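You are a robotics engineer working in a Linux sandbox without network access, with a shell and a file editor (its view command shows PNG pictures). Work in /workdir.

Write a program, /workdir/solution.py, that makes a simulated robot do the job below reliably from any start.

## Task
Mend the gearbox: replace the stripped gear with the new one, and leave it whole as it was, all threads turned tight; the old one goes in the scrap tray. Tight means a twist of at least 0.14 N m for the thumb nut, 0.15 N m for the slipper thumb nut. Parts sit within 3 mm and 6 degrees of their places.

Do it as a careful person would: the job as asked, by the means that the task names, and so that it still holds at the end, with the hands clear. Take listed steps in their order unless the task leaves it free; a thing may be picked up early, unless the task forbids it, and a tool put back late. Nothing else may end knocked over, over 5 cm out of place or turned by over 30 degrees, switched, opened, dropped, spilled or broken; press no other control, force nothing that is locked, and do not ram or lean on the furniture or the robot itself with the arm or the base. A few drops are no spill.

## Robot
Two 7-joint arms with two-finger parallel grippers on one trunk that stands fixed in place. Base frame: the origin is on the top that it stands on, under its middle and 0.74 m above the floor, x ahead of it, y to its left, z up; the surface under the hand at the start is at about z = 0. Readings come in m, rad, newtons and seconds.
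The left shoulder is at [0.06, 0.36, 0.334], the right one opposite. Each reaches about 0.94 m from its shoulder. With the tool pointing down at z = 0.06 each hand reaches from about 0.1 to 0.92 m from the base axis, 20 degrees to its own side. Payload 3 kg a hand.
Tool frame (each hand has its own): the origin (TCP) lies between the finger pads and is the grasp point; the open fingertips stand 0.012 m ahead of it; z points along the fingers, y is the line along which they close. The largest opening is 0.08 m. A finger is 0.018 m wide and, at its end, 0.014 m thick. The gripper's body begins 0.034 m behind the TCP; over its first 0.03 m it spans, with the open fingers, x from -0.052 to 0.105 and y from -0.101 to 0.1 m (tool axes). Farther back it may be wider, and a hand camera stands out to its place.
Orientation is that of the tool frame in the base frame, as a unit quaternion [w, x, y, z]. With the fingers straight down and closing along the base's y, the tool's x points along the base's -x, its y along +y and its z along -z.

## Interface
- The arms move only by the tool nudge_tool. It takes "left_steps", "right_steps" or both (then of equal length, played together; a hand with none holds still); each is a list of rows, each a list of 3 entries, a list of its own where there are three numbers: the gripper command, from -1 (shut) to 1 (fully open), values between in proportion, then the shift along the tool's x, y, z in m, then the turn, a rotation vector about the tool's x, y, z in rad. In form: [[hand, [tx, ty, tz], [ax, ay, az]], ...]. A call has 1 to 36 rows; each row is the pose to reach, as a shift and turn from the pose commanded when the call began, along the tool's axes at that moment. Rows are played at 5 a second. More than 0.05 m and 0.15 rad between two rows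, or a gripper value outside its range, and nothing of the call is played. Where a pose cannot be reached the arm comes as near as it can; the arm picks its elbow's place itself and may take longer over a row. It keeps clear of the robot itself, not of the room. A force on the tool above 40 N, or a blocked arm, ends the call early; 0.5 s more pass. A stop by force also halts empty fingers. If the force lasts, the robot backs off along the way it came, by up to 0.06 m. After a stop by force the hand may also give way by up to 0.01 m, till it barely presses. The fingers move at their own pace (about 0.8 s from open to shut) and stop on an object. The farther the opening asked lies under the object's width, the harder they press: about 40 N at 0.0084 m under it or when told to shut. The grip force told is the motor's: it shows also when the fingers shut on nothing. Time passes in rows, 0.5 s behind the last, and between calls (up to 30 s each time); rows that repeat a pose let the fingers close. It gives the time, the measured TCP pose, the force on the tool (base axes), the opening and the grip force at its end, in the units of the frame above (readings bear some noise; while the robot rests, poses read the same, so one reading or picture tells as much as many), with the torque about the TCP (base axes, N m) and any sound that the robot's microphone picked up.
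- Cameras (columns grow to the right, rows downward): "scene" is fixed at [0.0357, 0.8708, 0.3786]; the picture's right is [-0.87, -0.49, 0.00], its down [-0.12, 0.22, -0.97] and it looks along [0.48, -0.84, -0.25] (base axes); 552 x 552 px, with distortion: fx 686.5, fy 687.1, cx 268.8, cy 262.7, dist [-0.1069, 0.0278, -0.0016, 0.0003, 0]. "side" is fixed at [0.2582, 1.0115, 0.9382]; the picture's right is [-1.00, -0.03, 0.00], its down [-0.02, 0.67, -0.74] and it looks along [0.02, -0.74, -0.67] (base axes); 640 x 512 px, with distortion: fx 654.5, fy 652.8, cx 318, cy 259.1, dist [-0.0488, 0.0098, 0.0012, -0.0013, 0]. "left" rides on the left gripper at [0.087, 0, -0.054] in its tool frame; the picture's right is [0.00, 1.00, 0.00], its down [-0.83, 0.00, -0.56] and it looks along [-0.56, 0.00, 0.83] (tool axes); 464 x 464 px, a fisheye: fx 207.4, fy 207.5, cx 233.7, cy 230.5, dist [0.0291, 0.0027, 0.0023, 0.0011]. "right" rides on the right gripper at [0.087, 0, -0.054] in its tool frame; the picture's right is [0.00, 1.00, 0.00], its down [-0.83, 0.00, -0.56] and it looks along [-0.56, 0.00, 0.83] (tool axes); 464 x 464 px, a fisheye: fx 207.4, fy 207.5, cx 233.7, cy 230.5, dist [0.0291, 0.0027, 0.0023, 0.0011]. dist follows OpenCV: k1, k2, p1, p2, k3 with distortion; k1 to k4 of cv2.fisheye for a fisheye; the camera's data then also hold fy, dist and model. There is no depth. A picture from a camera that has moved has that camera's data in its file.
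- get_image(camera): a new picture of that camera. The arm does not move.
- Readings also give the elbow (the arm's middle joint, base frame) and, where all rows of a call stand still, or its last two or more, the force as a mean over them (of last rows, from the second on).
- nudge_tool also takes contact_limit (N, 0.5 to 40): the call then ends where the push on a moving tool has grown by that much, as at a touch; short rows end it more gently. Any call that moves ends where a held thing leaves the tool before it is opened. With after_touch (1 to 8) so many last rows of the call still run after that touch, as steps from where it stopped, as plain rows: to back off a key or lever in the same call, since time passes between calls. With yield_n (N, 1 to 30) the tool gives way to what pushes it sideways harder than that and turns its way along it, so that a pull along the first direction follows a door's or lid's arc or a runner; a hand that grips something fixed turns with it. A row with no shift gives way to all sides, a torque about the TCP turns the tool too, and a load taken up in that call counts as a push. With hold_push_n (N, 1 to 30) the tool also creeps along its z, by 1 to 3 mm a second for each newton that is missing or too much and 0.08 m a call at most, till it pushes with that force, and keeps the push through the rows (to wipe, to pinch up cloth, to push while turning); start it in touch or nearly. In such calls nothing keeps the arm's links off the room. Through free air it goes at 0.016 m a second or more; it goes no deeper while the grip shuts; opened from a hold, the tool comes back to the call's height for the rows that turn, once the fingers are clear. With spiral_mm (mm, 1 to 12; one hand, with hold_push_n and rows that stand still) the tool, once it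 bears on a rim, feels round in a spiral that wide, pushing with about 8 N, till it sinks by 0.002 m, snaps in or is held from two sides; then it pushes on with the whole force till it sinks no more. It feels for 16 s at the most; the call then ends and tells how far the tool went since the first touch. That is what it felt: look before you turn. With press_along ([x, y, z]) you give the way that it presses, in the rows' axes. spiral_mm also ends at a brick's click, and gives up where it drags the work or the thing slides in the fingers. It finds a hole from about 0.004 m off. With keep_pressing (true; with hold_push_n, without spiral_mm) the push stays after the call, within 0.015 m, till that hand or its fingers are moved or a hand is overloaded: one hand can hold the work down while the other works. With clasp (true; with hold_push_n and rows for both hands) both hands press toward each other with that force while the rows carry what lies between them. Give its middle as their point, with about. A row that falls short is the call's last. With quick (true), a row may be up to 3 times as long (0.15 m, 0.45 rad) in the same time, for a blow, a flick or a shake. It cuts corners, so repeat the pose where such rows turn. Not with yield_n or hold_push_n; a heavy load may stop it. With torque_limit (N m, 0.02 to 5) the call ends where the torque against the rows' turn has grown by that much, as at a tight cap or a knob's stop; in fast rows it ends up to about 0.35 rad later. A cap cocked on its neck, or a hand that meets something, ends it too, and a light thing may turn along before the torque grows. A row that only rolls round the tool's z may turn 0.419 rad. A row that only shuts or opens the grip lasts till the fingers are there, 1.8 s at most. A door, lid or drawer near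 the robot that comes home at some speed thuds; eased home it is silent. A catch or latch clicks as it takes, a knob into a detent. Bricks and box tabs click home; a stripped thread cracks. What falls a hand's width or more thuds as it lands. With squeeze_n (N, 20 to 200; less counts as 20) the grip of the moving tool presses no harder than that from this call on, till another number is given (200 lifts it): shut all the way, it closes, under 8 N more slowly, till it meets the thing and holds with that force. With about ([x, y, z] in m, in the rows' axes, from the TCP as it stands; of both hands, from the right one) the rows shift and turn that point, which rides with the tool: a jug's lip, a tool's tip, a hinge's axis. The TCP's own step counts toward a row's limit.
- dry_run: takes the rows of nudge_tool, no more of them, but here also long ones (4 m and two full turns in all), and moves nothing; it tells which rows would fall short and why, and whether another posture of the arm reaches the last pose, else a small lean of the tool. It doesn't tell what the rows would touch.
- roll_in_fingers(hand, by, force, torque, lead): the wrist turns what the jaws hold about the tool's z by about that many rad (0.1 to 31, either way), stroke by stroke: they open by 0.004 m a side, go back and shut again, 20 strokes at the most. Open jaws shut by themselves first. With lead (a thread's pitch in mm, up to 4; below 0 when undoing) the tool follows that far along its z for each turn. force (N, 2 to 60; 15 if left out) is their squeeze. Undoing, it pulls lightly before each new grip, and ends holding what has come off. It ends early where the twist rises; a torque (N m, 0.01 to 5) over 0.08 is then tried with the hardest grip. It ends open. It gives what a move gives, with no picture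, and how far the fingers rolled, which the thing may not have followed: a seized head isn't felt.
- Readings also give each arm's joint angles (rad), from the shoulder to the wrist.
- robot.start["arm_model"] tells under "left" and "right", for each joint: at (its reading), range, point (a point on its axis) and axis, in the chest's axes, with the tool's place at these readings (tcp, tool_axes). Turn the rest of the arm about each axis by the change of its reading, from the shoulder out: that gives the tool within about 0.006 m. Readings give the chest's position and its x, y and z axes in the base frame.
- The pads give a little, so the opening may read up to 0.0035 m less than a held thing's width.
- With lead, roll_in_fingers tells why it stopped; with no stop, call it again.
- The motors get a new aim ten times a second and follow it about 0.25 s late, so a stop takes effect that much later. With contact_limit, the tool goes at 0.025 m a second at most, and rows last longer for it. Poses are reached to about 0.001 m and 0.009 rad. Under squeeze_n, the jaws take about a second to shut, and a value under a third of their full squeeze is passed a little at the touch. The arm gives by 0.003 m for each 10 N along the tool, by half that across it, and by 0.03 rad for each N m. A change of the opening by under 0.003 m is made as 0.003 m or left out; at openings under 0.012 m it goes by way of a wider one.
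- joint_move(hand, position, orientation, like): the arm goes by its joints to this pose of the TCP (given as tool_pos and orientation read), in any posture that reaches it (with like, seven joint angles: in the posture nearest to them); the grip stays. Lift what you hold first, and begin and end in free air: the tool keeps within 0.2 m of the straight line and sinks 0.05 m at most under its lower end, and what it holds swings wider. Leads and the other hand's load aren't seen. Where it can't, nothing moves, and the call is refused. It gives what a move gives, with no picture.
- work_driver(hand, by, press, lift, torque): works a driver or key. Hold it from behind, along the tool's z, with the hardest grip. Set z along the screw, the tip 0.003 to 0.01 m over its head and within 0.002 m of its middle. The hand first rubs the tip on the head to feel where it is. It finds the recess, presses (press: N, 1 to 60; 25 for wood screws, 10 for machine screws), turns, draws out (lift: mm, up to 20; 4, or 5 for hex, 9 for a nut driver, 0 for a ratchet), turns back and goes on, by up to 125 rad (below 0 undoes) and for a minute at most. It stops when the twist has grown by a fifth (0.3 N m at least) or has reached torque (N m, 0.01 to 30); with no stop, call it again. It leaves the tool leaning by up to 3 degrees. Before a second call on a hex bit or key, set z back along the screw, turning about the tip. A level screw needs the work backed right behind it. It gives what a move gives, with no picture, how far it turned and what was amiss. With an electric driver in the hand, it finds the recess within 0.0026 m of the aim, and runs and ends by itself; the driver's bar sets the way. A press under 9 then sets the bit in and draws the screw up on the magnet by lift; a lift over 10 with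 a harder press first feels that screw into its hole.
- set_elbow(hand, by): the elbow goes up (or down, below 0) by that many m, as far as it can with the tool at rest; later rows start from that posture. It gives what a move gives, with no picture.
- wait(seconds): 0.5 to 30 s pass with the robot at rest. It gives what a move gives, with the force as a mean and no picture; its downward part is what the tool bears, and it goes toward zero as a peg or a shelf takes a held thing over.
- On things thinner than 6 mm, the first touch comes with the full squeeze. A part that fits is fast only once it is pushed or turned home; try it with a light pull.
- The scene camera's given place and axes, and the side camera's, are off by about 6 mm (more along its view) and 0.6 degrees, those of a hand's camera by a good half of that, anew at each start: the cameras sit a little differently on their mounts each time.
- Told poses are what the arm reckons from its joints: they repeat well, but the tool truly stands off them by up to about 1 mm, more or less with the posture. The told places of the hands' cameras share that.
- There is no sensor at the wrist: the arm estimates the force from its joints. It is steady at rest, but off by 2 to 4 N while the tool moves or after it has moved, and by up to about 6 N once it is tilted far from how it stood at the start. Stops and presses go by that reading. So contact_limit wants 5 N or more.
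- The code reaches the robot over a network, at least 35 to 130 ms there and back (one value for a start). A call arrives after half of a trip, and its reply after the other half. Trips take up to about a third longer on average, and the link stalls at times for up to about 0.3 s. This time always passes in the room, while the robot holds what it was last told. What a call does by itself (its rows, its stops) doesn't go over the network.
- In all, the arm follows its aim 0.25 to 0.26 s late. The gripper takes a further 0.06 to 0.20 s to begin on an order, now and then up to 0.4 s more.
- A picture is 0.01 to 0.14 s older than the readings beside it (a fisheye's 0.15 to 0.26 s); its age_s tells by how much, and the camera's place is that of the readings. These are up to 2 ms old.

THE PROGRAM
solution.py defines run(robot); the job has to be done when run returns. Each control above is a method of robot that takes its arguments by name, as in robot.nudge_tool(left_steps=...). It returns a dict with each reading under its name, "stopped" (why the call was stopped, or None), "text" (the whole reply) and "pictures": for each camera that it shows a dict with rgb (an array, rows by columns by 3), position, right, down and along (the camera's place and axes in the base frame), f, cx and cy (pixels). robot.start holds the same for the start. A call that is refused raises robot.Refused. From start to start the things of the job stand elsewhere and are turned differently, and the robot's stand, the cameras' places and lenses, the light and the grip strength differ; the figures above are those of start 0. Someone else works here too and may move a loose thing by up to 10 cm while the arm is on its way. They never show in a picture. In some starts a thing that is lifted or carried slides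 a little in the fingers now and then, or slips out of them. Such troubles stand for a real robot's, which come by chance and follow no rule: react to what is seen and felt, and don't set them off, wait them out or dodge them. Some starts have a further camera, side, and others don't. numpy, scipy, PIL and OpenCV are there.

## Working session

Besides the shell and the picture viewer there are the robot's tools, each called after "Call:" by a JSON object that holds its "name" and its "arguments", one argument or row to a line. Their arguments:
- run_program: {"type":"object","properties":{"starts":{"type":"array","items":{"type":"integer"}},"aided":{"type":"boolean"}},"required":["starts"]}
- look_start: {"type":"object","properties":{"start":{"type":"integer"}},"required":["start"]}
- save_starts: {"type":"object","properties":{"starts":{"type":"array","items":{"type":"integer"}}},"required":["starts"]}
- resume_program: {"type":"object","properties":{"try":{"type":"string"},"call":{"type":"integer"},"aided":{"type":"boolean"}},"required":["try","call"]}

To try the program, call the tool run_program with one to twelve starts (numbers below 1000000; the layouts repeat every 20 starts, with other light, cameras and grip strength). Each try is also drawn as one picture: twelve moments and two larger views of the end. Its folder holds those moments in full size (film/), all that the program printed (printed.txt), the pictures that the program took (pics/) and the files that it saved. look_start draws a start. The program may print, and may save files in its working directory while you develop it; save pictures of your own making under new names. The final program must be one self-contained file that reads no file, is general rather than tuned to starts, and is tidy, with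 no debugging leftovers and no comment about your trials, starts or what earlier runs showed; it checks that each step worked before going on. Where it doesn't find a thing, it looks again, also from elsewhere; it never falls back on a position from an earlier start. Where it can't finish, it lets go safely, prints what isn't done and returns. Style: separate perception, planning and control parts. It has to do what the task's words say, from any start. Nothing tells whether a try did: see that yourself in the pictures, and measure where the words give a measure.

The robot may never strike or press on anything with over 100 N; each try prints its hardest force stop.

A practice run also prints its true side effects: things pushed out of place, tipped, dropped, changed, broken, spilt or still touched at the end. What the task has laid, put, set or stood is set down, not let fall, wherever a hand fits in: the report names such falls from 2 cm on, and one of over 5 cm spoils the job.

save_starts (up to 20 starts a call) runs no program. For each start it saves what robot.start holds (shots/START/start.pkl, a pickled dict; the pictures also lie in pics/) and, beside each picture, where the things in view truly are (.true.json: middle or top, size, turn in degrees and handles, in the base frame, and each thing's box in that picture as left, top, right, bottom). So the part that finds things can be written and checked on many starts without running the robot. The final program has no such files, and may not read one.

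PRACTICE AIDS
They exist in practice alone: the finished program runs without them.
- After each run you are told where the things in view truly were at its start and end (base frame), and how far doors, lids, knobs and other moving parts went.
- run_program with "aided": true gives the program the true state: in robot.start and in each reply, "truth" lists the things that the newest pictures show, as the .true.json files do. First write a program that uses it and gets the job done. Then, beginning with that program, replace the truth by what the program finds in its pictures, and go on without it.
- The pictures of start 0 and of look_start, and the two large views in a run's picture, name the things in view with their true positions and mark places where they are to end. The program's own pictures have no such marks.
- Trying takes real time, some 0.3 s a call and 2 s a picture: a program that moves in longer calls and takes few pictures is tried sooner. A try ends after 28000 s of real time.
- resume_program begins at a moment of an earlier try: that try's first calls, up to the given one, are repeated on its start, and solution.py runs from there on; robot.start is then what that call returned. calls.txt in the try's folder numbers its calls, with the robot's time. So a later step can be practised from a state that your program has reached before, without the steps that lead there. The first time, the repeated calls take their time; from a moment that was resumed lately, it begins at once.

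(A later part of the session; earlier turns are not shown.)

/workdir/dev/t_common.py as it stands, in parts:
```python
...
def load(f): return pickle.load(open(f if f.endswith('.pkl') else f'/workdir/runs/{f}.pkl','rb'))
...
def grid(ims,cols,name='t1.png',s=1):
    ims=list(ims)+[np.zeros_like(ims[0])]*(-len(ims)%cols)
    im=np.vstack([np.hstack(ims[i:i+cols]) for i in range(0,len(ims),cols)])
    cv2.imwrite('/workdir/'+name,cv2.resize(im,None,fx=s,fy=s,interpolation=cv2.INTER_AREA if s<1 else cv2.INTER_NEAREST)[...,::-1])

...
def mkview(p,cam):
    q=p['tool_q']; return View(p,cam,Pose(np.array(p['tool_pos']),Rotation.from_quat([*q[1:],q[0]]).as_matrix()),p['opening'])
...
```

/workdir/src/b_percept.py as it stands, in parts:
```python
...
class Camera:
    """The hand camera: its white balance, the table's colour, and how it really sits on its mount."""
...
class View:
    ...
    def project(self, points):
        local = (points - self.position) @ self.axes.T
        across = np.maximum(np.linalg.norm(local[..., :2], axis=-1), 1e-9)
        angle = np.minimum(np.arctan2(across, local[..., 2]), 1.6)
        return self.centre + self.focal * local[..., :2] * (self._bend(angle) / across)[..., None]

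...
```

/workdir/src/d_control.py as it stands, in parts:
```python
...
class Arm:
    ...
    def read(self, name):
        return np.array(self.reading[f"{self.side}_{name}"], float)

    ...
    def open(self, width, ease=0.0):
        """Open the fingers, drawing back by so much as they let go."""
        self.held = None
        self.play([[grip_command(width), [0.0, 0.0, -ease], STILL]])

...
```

```bash
cd /workdir && cat src/e_job.py && cat dev/wrap.py build.sh dev/probe.sh dev/ed.py dev/sum.py
```

```text
# ======================================================================================
# The job
# ======================================================================================

TRIES = 5
LOOK_HEIGHT = 0.10
TIGHT = 0.25        # N m; the task asks for 0.14 and 0.15
NUT_SQUEEZE = 35    # N; the fingers then slip on a tight nut long before its thread gives
THREAD_TURNS = 6    # of each nut, from its first thread to its seat
BODY_CLEAR = SHAFT_TOP - 0.034      # from this height of the TCP on, the hand's body passes over the shaft
LEFT_PARKING = Aim(np.array([0.48, 0.50, 0.58]), 0.0)


class Job:
    def __init__(self, robot):
        self.arm, self.left = Arm(robot, "right"), Arm(robot, "left")
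        self.stack = gearbox_parts()
        self.old = Part("stripped gear", OLD_GEAR, IDLER_Y, 0.0222, 0.041)
        self.new = Part("new gear", NEW_GEAR, IDLER_Y, 0.0222, 0.041, home=False)
        self.tray = Part("scrap tray", TRAY, 0.0, 0.0, 0.0, home=False)
        self.camera = self.gearbox = self.terrain = self.cover_spot = None

    def steps(self):
        yield "find the gearbox, the new gear and the scrap tray", self.survey
        for part in self.stack:
            yield f"take off the {part.name}", partial(self.transfer, part, self.set_aside)
        yield "put the stripped gear in the scrap tray", partial(self.transfer, self.old, self.scrap)
        for part in [self.new, *reversed(self.stack)]:
            yield f"fit the {part.name}", partial(self.transfer, part, self.fit)
        yield "check the result", self.inspect

    # ---- looking

    def look(self):
        """Take a picture, bring the map up to date, and give the view with the pixels that hide the table."""
        picture = self.arm.picture()
        self.camera = self.camera or Camera(picture)
        view = View(picture, self.camera, self.arm.pose, self.arm.opening)
        if self.terrain:
            hidden = view.blind | view.silhouette(self.gearbox, HOLDER, grow=2)
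            if self.arm.held:
                hidden |= view.silhouette(held_pose(self.arm.held, self.arm.aim), self.arm.held.prisms, grow=14)
            self.terrain.update(view, hidden)
        return view

    def look_from(self, aim):
        self.arm.travel(aim, settle=2)
        return self.look()

    def survey(self):
        for arm in (self.arm, self.left):
            arm.rise(0.36)
        self.left.travel(LEFT_PARKING)
        views = []
        for nudge in (0.0, 0.03, -0.03):
            self.arm.rise(0.3)
            views += [self.look_from(Aim(aim.position + [0, nudge, abs(nudge)], aim.yaw, aim.tilt)) for aim in survey_aims()]
            rough = find_gearbox(views)
            if rough is not None:
                close = calibration_aims(rough)
                self.arm.travel(close[0].at_height(0.3))
                views += [self.look_from(aim) for aim in close]
                self.gearbox = calibrate(self.camera, views, rough)
            if self.gearbox is not None:
                break
        else:
            raise Failure("the gearbox was not found")
        self.terrain = Terrain(views, self.gearbox)
        for part in (self.new, self.tray):
            if not any(self.spot(part, view) for view in views):
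                self.look_for(part)
        places = resting_places(self.terrain, COVER, self.gearbox, self.kept_free(), self.gearbox.yaw + np.pi / 2)
        self.cover_spot = held_pose(COVER, self.first_in_reach(places))

    def spot(self, part, view):
        """Look in this view for a part on the table, first where it was; note its place and say if it is there."""
        hidden = view.blind | view.silhouette(self.gearbox, HOLDER, grow=1)
        twins = [p.place for p in self.stack if p.kind is part.kind and p is not part and p.place is not None]

        def plain(seen, likeness, apart):
            return (seen.likeness > likeness and seen.apart > apart and seen.on_table > 0.4 and seen.seen > 0.7
                    and all(np.linalg.norm(seen.pose.position - twin.position) > 0.012 for twin in twins))

        found = [] if part.place is None else [sight(view, part.kind, part.place, hidden)]
        found = [s for s in found if plain(s, 0.55, 0.65)] or [s for s in search(view, part.kind, hidden) if plain(s, 0.65, 0.87)]
        if found:
            self.moved(part, found[0].pose)
        return bool(found)

    def moved(self, part, place):
        """Note that a part now rests here, or with None that it has left the table."""
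        if part.place is not None:
            self.terrain.mark(part.kind, part.place, False)
        if place is not None:
            self.terrain.mark(part.kind, place, True)
        part.place = place

    def look_round_for(self, part):
        """Look from high up, from several sides, and say whether the part was seen on the table."""
        self.arm.travel(Aim(self.gearbox.at(z=0.3).position, self.arm.aim.yaw))
        found = any(self.spot(part, self.look_from(aim)) for aim in survey_aims())
        self.arm.travel(Aim(self.gearbox.at(z=0.3).position, self.arm.aim.yaw))
        return found

    def look_for(self, part):
        if not self.look_round_for(part):
            raise Failure(f"the {part.name} was not found")

    def seat_of(self, part):
        return self.gearbox.at(y=part.station, z=part.seat)

    def shows_home(self, part, view):
        fit = Fit(view, part.kind, self.seat_of(part), view.blind)
        return fit.judge(self.seat_of(part)).likeness > 0.4

    def shows_scrapped(self, view):
        """Say whether this view shows the old gear on the floor of the tray."""
        if not self.spot(self.tray, view):
            return False
        found = [sight(view, OLD_GEAR, self.old.place, view.blind), *search(view, OLD_GEAR, view.blind, TRAY_FLOOR)]
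        return any(s.likeness > 0.5 and (np.abs(self.tray.place.local(s.pose.position)[:2]) < [0.028, 0.038]).all() for s in found)

    # ---- moving parts

    def first_in_reach(self, aims):
        for aim in aims:
            if self.arm.can_reach(aim):
                return aim
        raise Failure("no such place is in reach")

    def kept_free(self):
        """The cells that are left free for the hand round the new gear and the tray, and for the cover."""
        wanted = [(self.new.place, NEW_GEAR, 0.018), (self.tray.place, TRAY, 0.004), (self.cover_spot, COVER, 0.0)]
        return sum(self.terrain.plan(pose, kind.prisms, margin) for pose, kind, margin in wanted if pose is not None) > 0

    def transfer(self, part, deliver):
        """Take a part from wherever it is and deliver it; after a mishap, find it again and start over."""
        for tries_left in range(TRIES, -1, -1):
            try:
                self.take_off(part) if part.home else self.pick_up(part)
                return deliver(part)
            except (Slipped, Blocked):
                if not tries_left:
                    raise
                self.recover(part)

    def recover(self, part):
        """Free the hand. A part that is not seen on the table is then felt for at its place in the gearbox."""
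        if self.arm.held:
            return self.set_aside(part)
        self.arm.open(open_width(part.kind))
        self.arm.rise()
        if part.place is None:
            part.home = not self.look_round_for(part)

    def close_on(self, kind, aim):
        """Come down over a part, the last of the way by feel."""
        self.arm.move(aim.raised(kind.height + 0.006))
        self.arm.move(aim, step=0.005, contact_limit=10)

    def take_off(self, part):
        kind = part.kind
        aim = grip_aim(kind, self.seat_of(part), self.gearbox.yaw + part.swing[0] if part.pitch else None)
        if part.pitch:
            aim = aim.raised(max(0.0, BODY_CLEAR - aim.position[2]))
        self.arm.grip = grip_command(open_width(kind))
        self.arm.travel(aim)
        self.close_on(kind, aim)
        self.arm.take(kind)
        if part.pitch:
            self.unscrew(part)
        self.arm.move(self.arm.aim.at_height(part.entry + kind.grip_height + 0.008), step=0.004, contact_limit=15)
        part.home = False
        self.arm.rise()

    def pick_up(self, part):
        kind, aim = part.kind, None
        for _ in range(TRIES):
            expected = part.place
            aim = self.first_in_reach(grasps(self.terrain, kind, expected, self.arm.aim.yaw))
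            self.arm.grip = grip_command(open_width(kind))
            self.arm.travel(aim)
            self.arm.move(aim.at_height(LOOK_HEIGHT), settle=2)
            if not self.spot(part, self.look()):
                self.look_for(part)
            elif np.linalg.norm(part.place.position - expected.position) < 0.006:
                break
        else:
            raise Failure(f"the {part.name} does not keep still")
        self.close_on(kind, grip_aim(kind, part.place, None if kind.period else aim.yaw))
        self.arm.take(kind)
        self.moved(part, None)
        self.arm.rise()

    def set_down(self, part, aim):
        self.arm.move(aim.raised(0.03))
        self.arm.glide(aim, step=0.005, contact_limit=8)
        if self.arm.height > aim.position[2] + 0.012:
            raise Blocked(f"something is under the {part.name}")
        self.arm.open(open_width(part.kind), ease=0.001)
        self.moved(part, held_pose(part.kind, aim))
        self.arm.rise()

    def set_aside(self, part):
        if part.kind is COVER:
            self.cover_spot = None
        for _ in range(TRIES):
            aim = self.first_in_reach(resting_places(self.terrain, part.kind, self.gearbox, self.kept_free(), self.arm.aim.yaw))
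            self.look_from(aim)
            taken = self.terrain.loose & (self.terrain.plan(held_pose(part.kind, aim), part.kind.prisms, 0.004) > 0)
            if not taken.any() and hand_room(self.terrain.clearance(), aim, open_width(part.kind)) > 0:
                return self.set_down(part, aim)
        raise Failure(f"there is no room for the {part.name}")

    def scrap(self, part):
        for _ in range(TRIES):
            expected = self.tray.place
            aim = self.first_in_reach(tray_aims(self.terrain, part.kind, expected, self.arm.aim.yaw))
            if not self.spot(self.tray, self.look_from(aim)):
                self.look_for(self.tray)
            elif np.linalg.norm(self.tray.place.position - expected.position) < 0.008:
                break
        else:
            raise Failure("the scrap tray does not keep still")
        self.set_down(part, grip_aim(part.kind, self.tray.place.at(z=TRAY_FLOOR), aim.yaw))
        if not self.shows_scrapped(self.look()):
            raise Slipped(f"the {part.name} is not in the scrap tray")

    def fit(self, part):
        kind = part.kind
        home = grip_aim(kind, self.seat_of(part), self.gearbox.yaw + part.swing[1] if part.pitch else None)
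        entry = home.at_height(part.entry + kind.grip_height)
        deep_enough = entry.position[2] + 0.002 if part.pitch else home.position[2] + 0.004
        self.look_from(home)
        self.arm.move(entry.raised(0.008), step=0.02)
        for width in (3, 4, 6):
            self.arm.feel_in(6 if part.pitch else 9, width)
            if self.arm.height < deep_enough:
                break
        else:
            raise Blocked(f"the {part.name} does not go home")
        if part.pitch:
            self.screw_down(part, home)
        self.arm.open(open_width(kind))
        part.home = True
        self.arm.rise(settle=2)
        if not self.shows_home(part, self.look()):
            raise Slipped(f"the {part.name} is not in its place")

    # ---- threads

    def unscrew(self, part):
        """Undo the nut in the fingers, stroke by stroke, until it follows a light pull."""
        swing = part.swing[1] - part.swing[0]
        self.arm.roll(-swing, part.pitch, loaded=True)
        for stroke in range(1, int(14 * TURN / swing)):
            if stroke * swing > (THREAD_TURNS - 0.7) * TURN and self.arm.comes_away():
                return
            self.arm.stroke(-swing, part.pitch, part.kind.width + 0.010)
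        raise Failure(f"the {part.name} does not come off")

    def screw_down(self, part, home):
        """Start the nut on its thread, run it down, and turn on until it stops three strokes in a row."""
        swing, loose = part.swing[1] - part.swing[0], part.kind.width + 0.010
        lowest = max(home.position[2], BODY_CLEAR) + 0.001
        self.arm.shut(NUT_SQUEEZE)
        self.arm.roll(swing, hold_push_n=4)
        if self.arm.comes_away(0.0045):
            raise Blocked(f"the {part.name} does not take the thread")
        turned, stops = swing, 0
        while turned + swing < (THREAD_TURNS - 0.5) * TURN:
            self.arm.stroke(swing, part.pitch * (self.arm.height > lowest), loose, NUT_SQUEEZE)
            turned += swing
        while stops < 3:
            if turned > (THREAD_TURNS + 6) * TURN:
                raise Failure(f"the {part.name} does not come tight")
            self.arm.wind_back(home.yaw - self.arm.aim.yaw, loose)
            self.arm.move(home.at_height(lowest))
            self.arm.take(part.kind, NUT_SQUEEZE if turned < (THREAD_TURNS + 3) * TURN else 200)
            stops = 0 if self.arm.roll(swing, loaded=True, torque_limit=TIGHT) else stops + 1
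            turned += swing

    # ---- the end

    def inspect(self):
        views = [self.look_from(aim) for aim in calibration_aims(self.gearbox)[2:]]
        for part in self.stack:
            if part.pitch and not any(self.shows_home(part, view) for view in views):
                raise Failure(f"the {part.name} is not in its place")

    def stand_clear(self):
        if self.arm.held:
            self.arm.glide(self.arm.aim.at_height(0.0), step=0.005, contact_limit=6)
            self.arm.open(self.arm.opening + 0.012)
        self.arm.glide(self.arm.aim.at_height(max(self.arm.height, 0.22)))


def run(robot):
    job = Job(robot)
    steps = list(job.steps())
    for index, (_, step) in enumerate(steps):
        try:
            step()
        except (Failure, robot.Refused) as trouble:
            print(f"Stopped: {trouble}.")
            print("Not done: " + "; ".join(name for name, _ in steps[index:]) + ".")
            break
    else:
        print("The gearbox is mended and the stripped gear is in the scrap tray.")
    job.stand_clear()


# ---------------- development wrapper (not part of the final program)
import pickle as _pk, time as _tm, traceback as _tb
_LOG=open('log.txt','w'); _T0=_tm.time(); _ST={'n':0,'t':0,'truth':None,'tag':''}
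def _log(*a): print(*a,file=_LOG,flush=True)
def _mm(v): return '('+','.join('%.1f'%(1e3*x) for x in v)+')'
class _Proxy:
    def __init__(s,r): s._r=r; s.start=r.start; s.Refused=r.Refused
    def __getattr__(s,name):
        f=getattr(s._r,name)
        def call(**kw):
            r=f(**kw); _ST['n']+=1
            if name=='get_image':
                pic=dict(r['pictures'][kw['camera']]); a=_ST['job'].arm
                pic.update(tool_pos=a.reading['right_tool_pos'],tool_q=a.reading['right_orientation'],opening=a.opening,truth=r.get('truth'),mount=None if _ST['job'].camera is None else _ST['job'].camera.mount.copy(),held=next((k for k,v in globals().items() if v is a.held and k.isupper()),None) if a.held else None,tag=_ST['tag'])
                _pk.dump(pic,open('p%04d.pkl'%_ST['n'],'wb')); _ST['truth']=r.get('truth'); o=''
                if a.held and r.get('truth'):
                    for t in r['truth']:
                        if 'centre' in t and 'tilt' in t and np.linalg.norm(np.array(t['centre'])-a.pose.position)<0.03:
                            o+=' INHAND %s tool%s tilt %s yaw %s'%(t['name'],_mm((np.array(t['centre'])-a.pose.position)@pointing_down(a.aim.yaw)),t['tilt'],t['yaw'])
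                _log('  %d pic'%_ST['n'],o)
            elif name=='dry_run':
                if 'every row' not in r['text']: _log('  %d dry'%_ST['n'],r['text'][:120])
            else:
                h='left' if 'left_steps' in kw else 'right'; _ST['t']=r['time']; w,x,y,z=r[h+'_orientation']; R=Rotation.from_quat([x,y,z,w]).as_matrix()
                extra={k:v for k,v in r.items() if not k.startswith(('left','right','chest','stop')) and k not in('text','time','truth','pictures')}
                _log('  %d t%.1f'%(_ST['n'],r['time']),h[0],len(kw.get(h+'_steps',[])),_mm(r[h+'_tool_pos']),'y%.0f'%np.degrees(np.arctan2(-R[0,1],R[1,1])),'F',r[h+'_contact_force'],'Tz',r[h+'_wrist_torque'][2],'op %.1f'%(1e3*r[h+'_opening']),'g',r[h+'_grasp_force'],''.join(k[0] for k in kw if 'steps' not in k),('STOP '+r['stopped'][:150].replace('stopped in ','').replace('(right hand)','').split('; the comm')[0]) if r['stopped'] else '',extra or '')
            return r
        return call
def _trace(cls,name,result=False):
    f=getattr(cls,name)
    def g(self,*a,**k):
        tag=name+' '+' '.join(x.name for x in a if isinstance(x,Part))
        if not result: _ST['tag']=tag; _log('>',tag,'t%.0f'%_ST['t'],'real%.0f'%(_tm.time()-_T0))
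        try: r=f(self,*a,**k)
        except Exception as e: _log('! ',tag,type(e).__name__,e); raise
        if result: _log('=',tag,r if not isinstance(r,float) else round(r,2))
        return r
    setattr(cls,name,g)
for _n in [n for n in 'survey look_for recover take_off pick_up set_aside set_down scrap fit unscrew screw_down inspect stand_clear right_up'.split() if hasattr(Job,n)]: _trace(Job,_n)
for _n in ['spot','shows_home','shows_scrapped']: _trace(Job,_n,True)
for _n in ['comes_away']: _trace(Arm,_n,True)
_sight=sight
def sight(view,kind,guess,hidden,*a,**k):
    s=_sight(view,kind,guess,hidden,*a,**k)
    if _ST['job'].terrain:
        near=[t for t in _ST['truth'] or [] if 'tilt' in t and np.linalg.norm(np.array(t['centre'])-s.pose.at(z=kind.height/2).position)<0.008]
        near.sort(key=lambda t:np.linalg.norm(np.array(t['centre'])-s.pose.at(z=kind.height/2).position))
        _log('    sight',_mm(s.pose.position),'y%.1f L%.2f A%.2f T%.2f S%.2f'%(np.degrees(s.pose.yaw),s.likeness,s.apart,s.on_table,s.seen),*['ERR %s %s tilt %s yaw %s'%(t['name'],_mm(s.pose.at(z=kind.height/2).position-t['centre']),t['tilt'],t['yaw']) for t in near[:1]])
    return s
_sh=Job.shows_home
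def _sh2(self,part,view):
    s=Fit(view,part.kind,self.seat_of(part),view.blind).judge(self.seat_of(part)); _log('    home L%.2f A%.2f S%.2f'%(s.likeness,s.apart,s.seen)); return _sh(self,part,view)
Job.shows_home=_sh2
_init=Job.__init__
def _i(self,robot): _init(self,robot); _ST['job']=self
Job.__init__=_i
_run=run
def run(robot):
    try: _run(_Proxy(robot))
    except Exception: _log(_tb.format_exc()); raise
    finally:
        j=_ST['job']
        if j.gearbox is not None: _log('gearbox',_mm(j.gearbox.position),np.degrees(j.gearbox.yaw),'mount',_mm(j.camera.mount))
        if j.terrain: _pk.dump((j.terrain.fixed,j.terrain.loose),open('terrain.pk','wb'))
        _log('END t%.0f real%.0f'%(_ST['t'],_tm.time()-_T0))
#!/bin/sh
cd /workdir; cat src/[a-e]_*.py > solution.py; [ "$1" = dev ] && cat dev/wrap.py >> solution.py; python3 -m py_compile solution.py
#!/bin/sh
# usage: probe.sh file.py  -> solution.py = dev build + probe (which redefines run)
cd /workdir; ./build.sh dev; cat "$1" >> solution.py; python3 -m py_compile solution.py
def sub(f,a,b,n=1):
    s=open(f).read(); assert s.count(a)>=1,(f,a); open(f,'w').write(s.replace(a,b) if n==0 else s.replace(a,b,n))
def between(f,a,b,new):
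    s=open(f).read(); i=s.index(a); j=s.index(b,i) if b else len(s); open(f,'w').write(s[:i]+new+s[j:])
A,B,C,D,E=['/workdir/src/'+x for x in 'a_model.py b_percept.py c_plan.py d_control.py e_job.py'.split()]
import sys,re,glob
# short digest of runs: failures, force stops, odd in-hand poses, odd grip, sighting errors
for d in sorted(glob.glob(f'/workdir/runs/{sys.argv[1]}_start*')):
    L=open(d+'/log.txt').read().split('\n'); print('==',d.split('/')[-1],L[-2] if len(L)>1 else '', '|',[l for l in L if l.startswith('gearbox')][:1]); step=''
    for l in L:
        if l.startswith('>'): step=l
        o=None
        if l.startswith('!') or 'passed its limit' in l or 'blocked' in l or 'left the' in l or 'sound' in l or 'heard' in l or 'Traceback' in l or (l.startswith('=') and l.endswith('False') and 'comes_away' not in l): o=l
        m=re.search(r'INHAND (.*?) tool\((.*?)\) tilt (\d+)',l)
        if m:
            x,y,z=map(float,m[2].split(','))
            if abs(x+(7.7 if 'cover' in m[1] else 0))>2 or abs(y)>2 or int(m[3])>2: o=l
        m=re.search(r'home L([\d.]+)',l)
        if m and float(m[1])<0.6: o=l
        m=re.search(r'ERR .*?\((.*?)\)',l)
        if m and max(abs(float(x)) for x in m[1].split(','))>3.0: o=l
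        if o: print('  ',step[2:].split(' real')[0],'|',o.strip()[:int(sys.argv[2]) if len(sys.argv)>2 else 170])
```

```bash
cd /workdir && ls runs/019_start9 | head -60; grep -n "left the tool" -B6 -A25 runs/019_start9/log.txt | cut -c1-220 | head -70
```

```text
calls.txt
film
film.png
log.txt
p0004.pkl
p0006.pkl
p0008.pkl
p0010.pkl
p0013.pkl
p0015.pkl
p0017.pkl
p0019.pkl
p0041.pkl
p0054.pkl
p0067.pkl
p0080.pkl
p0093.pkl
p0099.pkl
p0101.pkl
p0103.pkl
p0105.pkl
p0115.pkl
p0117.pkl
p0119.pkl
p0121.pkl
p0131.pkl
p0133.pkl
p0135.pkl
p0137.pkl
p0147.pkl
p0149.pkl
p0151.pkl
p0153.pkl
p0163.pkl
p0165.pkl
p0167.pkl
p0169.pkl
pics
printed.txt
solution.py
terrain.pk
108-  89 t162.1 r 15 (259.9,130.0,125.2) y90 F [0.4, -0.4, -0.1] Tz -0.19 op 38.6 g 40.9 c  
109-  90 t163.0 r 1 (259.6,130.2,134.9) y90 F [-0.7, 0.3, -1.4] Tz -0.17 op 38.6 g 40.9   
110-> set_aside inner slipper plate t163 real316
111-  92 t166.6 r 14 (339.8,300.4,135.1) y0 F [0.6, -0.4, -0.5] Tz -0.11 op 38.6 g 40.5   
112-  93 pic  INHAND inner slipper plate tool(-1.2,0.6,14.1) tilt 1 yaw -179.0
113-> set_down inner slipper plate t167 real324
114:  94 t168.0 r 3 (340.5,300.7,52.9) y-0 F [-0.1, 1.5, -0.4] Tz -0.08 op 0.0 g 32.2  STOP row 3 : the held thing left the tool {'heard': 'thud'}
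115-!  set_down inner slipper plate Slipped the fingers do not hold the part
116-!  set_aside inner slipper plate Slipped the fingers do not hold the part
117-> recover inner slipper plate t168 real325
118-  95 t169.3 r 1 (340.4,300.4,53.1) y-0 F [0.0, 0.4, -0.8] Tz -0.1 op 56.5 g 0.1   
119-  96 t170.5 r 3 (339.9,300.8,135.3) y-0 F [0.1, 0.7, -1.8] Tz -0.21 op 56.5 g 0.0   
120-  97 t172.0 r 4 (260.4,164.3,299.5) y-0 F [0.5, 0.4, -0.3] Tz -0.12 op 56.5 g 0.0 q  
121-  98 t173.6 r 5 (399.9,100.4,340.2) y0 F [0.5, 0.6, -0.2] Tz -0.08 op 56.5 g 0.0 q  
122-  99 pic 
123-    sight (290.1,319.6,0.0) y-0.0 L0.29 A1.00 T1.00 S1.00 ERR slipper thumb nut (0.1,-1.4,-2.0) tilt 0 yaw -7.0
124-    sight (338.3,291.6,0.0) y-0.0 L0.28 A1.00 T1.00 S1.00 ERR inner slipper plate (-0.7,-0.4,0.0) tilt 0 yaw -173.0
125-    sight (200.5,-1.4,0.0) y-0.0 L0.25 A0.99 T1.00 S1.00 ERR new gear (-3.5,-4.4,-4.0) tilt 0 yaw 83.0
126-= spot inner slipper plate False
127-  100 t176.3 r 8 (269.9,-59.5,299.8) y90 F [-0.7, 0.6, -0.1] Tz -0.14 op 56.5 g 0.0 q  
128-  101 pic 
129-    sight (201.7,5.5,0.0) y-0.0 L0.26 A1.00 T1.00 S1.00 ERR new gear (-2.3,2.5,-4.0) tilt 0 yaw 83.0
130-    sight (339.1,290.8,0.0) y-0.0 L0.24 A1.00 T1.00 S1.00 ERR inner slipper plate (0.1,-1.2,0.0) tilt 0 yaw -173.0
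131-= spot inner slipper plate False
132-  102 t179.1 r 8 (420.2,119.6,329.2) y180 F [0.5, -0.3, -1.1] Tz -0.11 op 56.5 g 0.0 q  
133-  103 pic 
134-    sight (290.5,320.0,0.0) y-0.0 L0.30 A1.00 T1.00 S1.00 ERR slipper thumb nut (0.5,-1.0,-2.0) tilt 0 yaw -7.0
135-    sight (339.2,292.0,0.0) y-0.0 L0.31 A1.00 T1.00 S1.00 ERR inner slipper plate (0.2,-0.0,0.0) tilt 0 yaw -173.0
136-    sight (192.7,-3.9,0.0) y-0.0 L0.28 A0.98 T0.91 S0.79
137-= spot inner slipper plate False
138-  104 t181.7 r 7 (300.4,200.2,300.3) y-105 F [0.6, -0.4, -0.8] Tz -0.04 op 56.5 g 0.0 q  
139-  105 pic 
```

```bash
cd /workdir && cat dev/t_common.py mont.py; grep -n "left the tool" -B8 -A22 runs/019_start10/log.txt | cut -c1-220 | head -90
```

```text
import sys,pickle,glob,json,time
exec(''.join(open(f).read() for f in sorted(glob.glob('/workdir/src/[a-e]_*.py'))))
np.set_printoptions(precision=4,suppress=True)
def load(f): return pickle.load(open(f if f.endswith('.pkl') else f'/workdir/runs/{f}.pkl','rb'))
PCOL={'table':(90,70,40),'red':(255,0,0),'blue':(0,0,255),'green':(0,255,0),'orange':(255,170,0),'brown':(255,0,255),'grey':(200,200,200),'black':(0,120,120)}
def classes(v):
    M=np.stack([v.match(p) for p in PCOL]); C=np.array(list(PCOL.values()))
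    return (C[M.argmax(0)]*M.max(0)[...,None]).astype(np.uint8)
def overlay(rgb,v,kind,pose,s=1):
    m=v.silhouette(pose,kind.prisms).astype(np.uint8); im=rgb.copy(); im[(cv2.dilate(m,np.ones((3,3)))-m)>0]=(0,255,255); return im
def grid(ims,cols,name='t1.png',s=1):
    ims=list(ims)+[np.zeros_like(ims[0])]*(-len(ims)%cols)
    im=np.vstack([np.hstack(ims[i:i+cols]) for i in range(0,len(ims),cols)])
    cv2.imwrite('/workdir/'+name,cv2.resize(im,None,fx=s,fy=s,interpolation=cv2.INTER_AREA if s<1 else cv2.INTER_NEAREST)[...,::-1])

def S(s): return f'({s.pose.position[0]*1e3:.1f},{s.pose.position[1]*1e3:.1f},{np.degrees(s.pose.yaw):.0f}) L{s.likeness:.2f} A{s.apart:.2f} T{s.on_table:.2f} S{s.seen:.2f}'
def mkview(p,cam):
    q=p['tool_q']; return View(p,cam,Pose(np.array(p['tool_pos']),Rotation.from_quat([*q[1:],q[0]]).as_matrix()),p['opening'])
def terrain_image(T,marks=()):
    H=np.maximum(T.fixed,T.loose*T.LOW); im=cv2.applyColorMap((np.sqrt(H/0.3)*255).astype(np.uint8),cv2.COLORMAP_TURBO)[...,::-1].copy(); im[H==0]=(230,230,230)
    for m,c in marks: im[m>0]=c
    return im[::-1,::-1]
import sys
from PIL import Image
# usage: mont.py out cols scale files...
out=sys.argv[1]; cols=int(sys.argv[2]); sc=float(sys.argv[3]); fs=sys.argv[4:]
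ims=[]
for f in fs:
    box=None
    if '@' in f:
        f,b=f.split('@'); box=tuple(map(int,b.split(',')))
    if f.endswith('.pkl'):
        import pickle; a=Image.fromarray(pickle.load(open(f,'rb'))['rgb'])
    else: a=Image.open(f).convert('RGB')
    if box: a=a.crop(box)
    ims.append(a.resize((int(a.width*sc),int(a.height*sc)),Image.LANCZOS if sc<1 else Image.BICUBIC))
w=max(i.width for i in ims);h=max(i.height for i in ims)
rows=(len(ims)+cols-1)//cols
M=Image.new('RGB',(w*cols,h*rows))
for k,i in enumerate(ims): M.paste(i,((k%cols)*w,(k//cols)*h))
M.save(out)
257-  207 t411.3 r 3 (164.9,153.4,134.6) y45 F [0.1, 0.0, 0.4] Tz -0.02 op 56.0 g 0.1 q  
258-  208 t412.5 r 3 (164.0,154.1,99.6) y45 F [-0.2, 0.0, -0.6] Tz 0.1 op 56.0 g 0.0   
259-  209 pic 
260-    sight (170.1,160.7,0.0) y-44.6 L0.96 A0.99 T0.99 S1.00 ERR gear cover (0.1,0.7,0.0) tilt 0 yaw -135.0
261-= spot gear cover True
262-  210 t414.5 r 2 (164.4,155.5,47.1) y46 F [-0.5, 0.9, -0.6] Tz -0.03 op 56.0 g 0.0   
263-  211 t416.3 r 6 (163.5,155.0,19.3) y46 F [-0.1, 0.8, 0.0] Tz 0.13 op 56.0 g 0.0 c  
264-  212 t417.9 r 1 (164.7,155.4,19.6) y46 F [0.0, 0.4, 0.8] Tz 0.06 op 41.4 g 38.7 s  
265:  213 t419.3 r 4 (164.5,155.2,124.9) y46 F [0.1, 0.4, 0.1] Tz -0.23 op 0.0 g 30.6  STOP row 4 : the held thing left the tool 
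266-!  pick_up gear cover Slipped the fingers do not hold the part
267-> recover gear cover t419 real788
268-  214 t420.6 r 1 (164.3,155.2,124.8) y46 F [-0.3, 1.0, 0.3] Tz -0.13 op 56.0 g 0.1   
269-  215 t421.4 r 1 (164.3,154.9,134.9) y46 F [0.6, 0.4, -0.5] Tz -0.17 op 56.0 g 0.0   
270-  216 t422.9 r 4 (309.8,215.1,300.3) y45 F [0.6, 0.5, 0.4] Tz -0.02 op 56.0 g 0.0 q  
271-  217 t424.7 r 6 (400.2,100.2,340.0) y-0 F [0.2, 2.2, -1.2] Tz 0.1 op 56.0 g 0.2 q  
272-  218 pic 
273-    sight (160.7,150.6,0.0) y-46.5 L0.81 A1.00 T0.98 S1.00 ERR gear cover (0.7,-0.4,0.0) tilt 0 yaw -137.0
274-    sight (538.8,366.2,0.0) y-11.7 L0.87 A0.78 T0.79 S0.84
275-    sight (581.3,-272.0,0.0) y65.1 L0.99 A0.25 T0.26 S1.00
276-    sight (165.3,153.5,0.0) y133.8 L0.73 A0.92 T0.80 S1.00 ERR gear cover (5.3,2.5,-0.0) tilt 0 yaw -137.0
277-= spot gear cover True
278-  219 t432.6 r 3 (311.1,214.6,300.2) y0 F [-0.1, 1.0, 1.5] Tz -0.02 op 56.0 g 0.0 q  
279-> pick_up gear cover t433 real808
280-  221 t434.2 r 4 (155.0,144.9,134.5) y44 F [-0.6, 1.2, 0.8] Tz 0.05 op 56.0 g 0.0 q  
281-  222 t436.1 r 3 (154.3,145.2,100.1) y43 F [-0.2, 0.7, -0.2] Tz 0.02 op 56.0 g 0.2   
282-  223 pic 
283-    sight (160.6,151.4,0.0) y-46.6 L0.96 A0.99 T0.96 S1.00 ERR gear cover (0.6,0.4,0.0) tilt 0 yaw -137.0
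284-= spot gear cover True
285-  224 t438.2 r 2 (154.2,146.6,48.0) y43 F [1.0, 1.4, 1.0] Tz 0.02 op 56.0 g 0.1   
286-  225 t439.9 r 6 (154.9,145.6,19.0) y43 F [-0.3, -0.1, -0.3] Tz 0.02 op 56.0 g 0.0 c  
287-  226 t441.4 r 1 (154.9,145.6,18.8) y43 F [-0.1, 0.2, -0.1] Tz 0.01 op 41.4 g 39.2 s  
--
410-  332 pic 
411-    sight (220.3,-20.6,0.0) y-0.0 L0.74 A0.86 T0.99 S1.00 ERR inner slipper plate (0.3,-0.6,0.0) tilt 0 yaw -90.0
412-= spot inner slipper plate True
413-  333 t680.5 r 2 (221.2,-21.4,35.1) y-135 F [-1.6, -0.9, 1.4] Tz 0.17 op 55.7 g 0.1   
414-  334 t681.9 r 4 (220.5,-20.5,18.7) y-135 F [0.8, 0.7, -0.3] Tz -0.14 op 55.7 g 0.0 c  
415-  335 t683.5 r 1 (220.5,-20.5,18.7) y-135 F [0.8, 0.9, -0.5] Tz -0.15 op 37.5 g 39.0 s  
416-  336 t684.9 r 4 (219.7,-20.4,135.2) y-135 F [-0.3, 0.0, -1.6] Tz -0.03 op 37.5 g 38.7   
417-> fit inner slipper plate t685 real1252
418:  337 t687.7 r 20 (272.7,97.3,135.0) y146 F [-0.1, 0.5, -0.4] Tz -0.05 op 0.0 g 30.3  STOP row 11 : the held thing left the tool {'heard': 'thud'}
419-!  fit inner slipper plate Slipped the fingers do not hold the part
420-> recover inner slipper plate t688 real1257
421-  338 t689.0 r 1 (272.7,97.1,135.1) y146 F [1.1, 0.6, -1.3] Tz 0.09 op 55.4 g 0.0   
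422-  339 t691.2 r 4 (311.7,214.7,299.8) y146 F [-0.5, -1.2, -1.5] Tz -0.04 op 55.4 g 0.0 q  
423-  340 t694.7 r 11 (399.1,100.3,340.1) y0 F [-0.2, 1.0, -0.7] Tz 0.13 op 55.4 g 0.0 q  
424-  341 pic 
425-    sight (389.2,341.4,0.0) y-0.0 L0.32 A1.00 T1.00 S1.00 ERR slipper thumb nut (-0.8,1.4,-2.0) tilt 0 yaw -6.0
426-    sight (372.3,-20.7,0.0) y-0.0 L0.33 A1.00 T0.00 S1.00 ERR scrap tray (3.3,-1.7,-6.0) tilt 0 yaw 96.0
427-= spot inner slipper plate False
428-  342 t697.5 r 8 (269.6,-59.5,300.0) y90 F [-0.5, -0.7, 0.8] Tz 0.04 op 55.4 g 0.0 q  
429-  343 pic 
430-    sight (372.6,-15.2,0.0) y-0.0 L0.34 A1.00 T0.00 S1.00 ERR scrap tray (3.6,3.8,-6.0) tilt 0 yaw 96.0
431-= spot inner slipper plate False
432-  344 t700.4 r 8 (419.6,120.2,328.8) y180 F [-0.3, -0.8, -0.7] Tz 0.19 op 55.4 g 0.0 q  
433-  345 pic 
434-    sight (368.7,-21.1,0.0) y-0.0 L0.40 A0.99 T0.00 S1.00 ERR scrap tray (-0.3,-2.1,-6.0) tilt 0 yaw 96.0
435-    sight (389.4,338.7,0.0) y-0.0 L0.31 A1.00 T1.00 S1.00 ERR slipper thumb nut (-0.6,-1.3,-2.0) tilt 0 yaw -6.0
436-= spot inner slipper plate False
437-  346 t703.0 r 7 (299.6,200.3,300.2) y-105 F [-0.2, 0.8, -1.3] Tz 0.06 op 55.4 g 0.0 q  
438-  347 pic 
439-    sight (266.0,78.6,0.0) y-0.0 L0.39 A0.76 T0.75 S1.00 ERR inner slipper plate (1.0,-2.4,-1.0) tilt 8 yaw -160.0
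440-= spot inner slipper plate False
```

```bash
cd /workdir && cat > dev/t11.py <<'E'
exec(open('/workdir/dev/t_common.py').read())
ims=[]
for run,ps in (('019_start9',(99,101,103,105)),('019_start10',(341,343,345,347))):
    cam=Camera(load(run+'/p0004'))
    for n in ps:
        p=load(f'{run}/p{n:04d}'); cam.mount=p['mount']; v=mkview(p,cam)
        t=[t for t in p['truth'] if t['name']=='inner slipper plate']
        if not t: ims.append(np.zeros((80,80,3),np.uint8)); continue
        print(t[0])
        c=v.project(np.array(t[0]['centre'])).astype(int)
        im=np.pad(p['rgb'],((40,40),(40,40),(0,0)))[c[1]:c[1]+80,c[0]:c[0]+80]
        ims.append(im)
grid(ims,4,s=4)
E
python3 dev/t11.py
```

```text
{'name': 'inner slipper plate', 'centre': [0.339, 0.292, 0.005], 'size': [0.04, 0.04, 0.01], 'yaw': -173.0, 'tilt': 0, 'foot_top_z': [0.0, 0.01]}
{'name': 'inner slipper plate', 'centre': [0.339, 0.292, 0.005], 'size': [0.04, 0.04, 0.01], 'yaw': -173.0, 'tilt': 0, 'foot_top_z': [0.0, 0.01]}
{'name': 'inner slipper plate', 'centre': [0.339, 0.292, 0.005], 'size': [0.04, 0.04, 0.01], 'yaw': -173.0, 'tilt': 0, 'foot_top_z': [0.0, 0.01]}
{'name': 'inner slipper plate', 'centre': [0.339, 0.292, 0.005], 'size': [0.04, 0.04, 0.01], 'yaw': -173.0, 'tilt': 0, 'foot_top_z': [0.0, 0.01]}
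{'name': 'inner slipper plate', 'centre': [0.265, 0.081, 0.006], 'size': [0.04, 0.04, 0.01], 'yaw': -160.0, 'tilt': 8, 'foot_top_z': [-0.002, 0.014]}
{'name': 'inner slipper plate', 'centre': [0.265, 0.081, 0.006], 'size': [0.04, 0.04, 0.01], 'yaw': -160.0, 'tilt': 8, 'foot_top_z': [-0.002, 0.014]}
{'name': 'inner slipper plate', 'centre': [0.265, 0.081, 0.006], 'size': [0.04, 0.04, 0.01], 'yaw': -160.0, 'tilt': 8, 'foot_top_z': [-0.002, 0.014]}
{'name': 'inner slipper plate', 'centre': [0.265, 0.081, 0.006], 'size': [0.04, 0.04, 0.01], 'yaw': -160.0, 'tilt': 8, 'foot_top_z': [-0.002, 0.014]}
```

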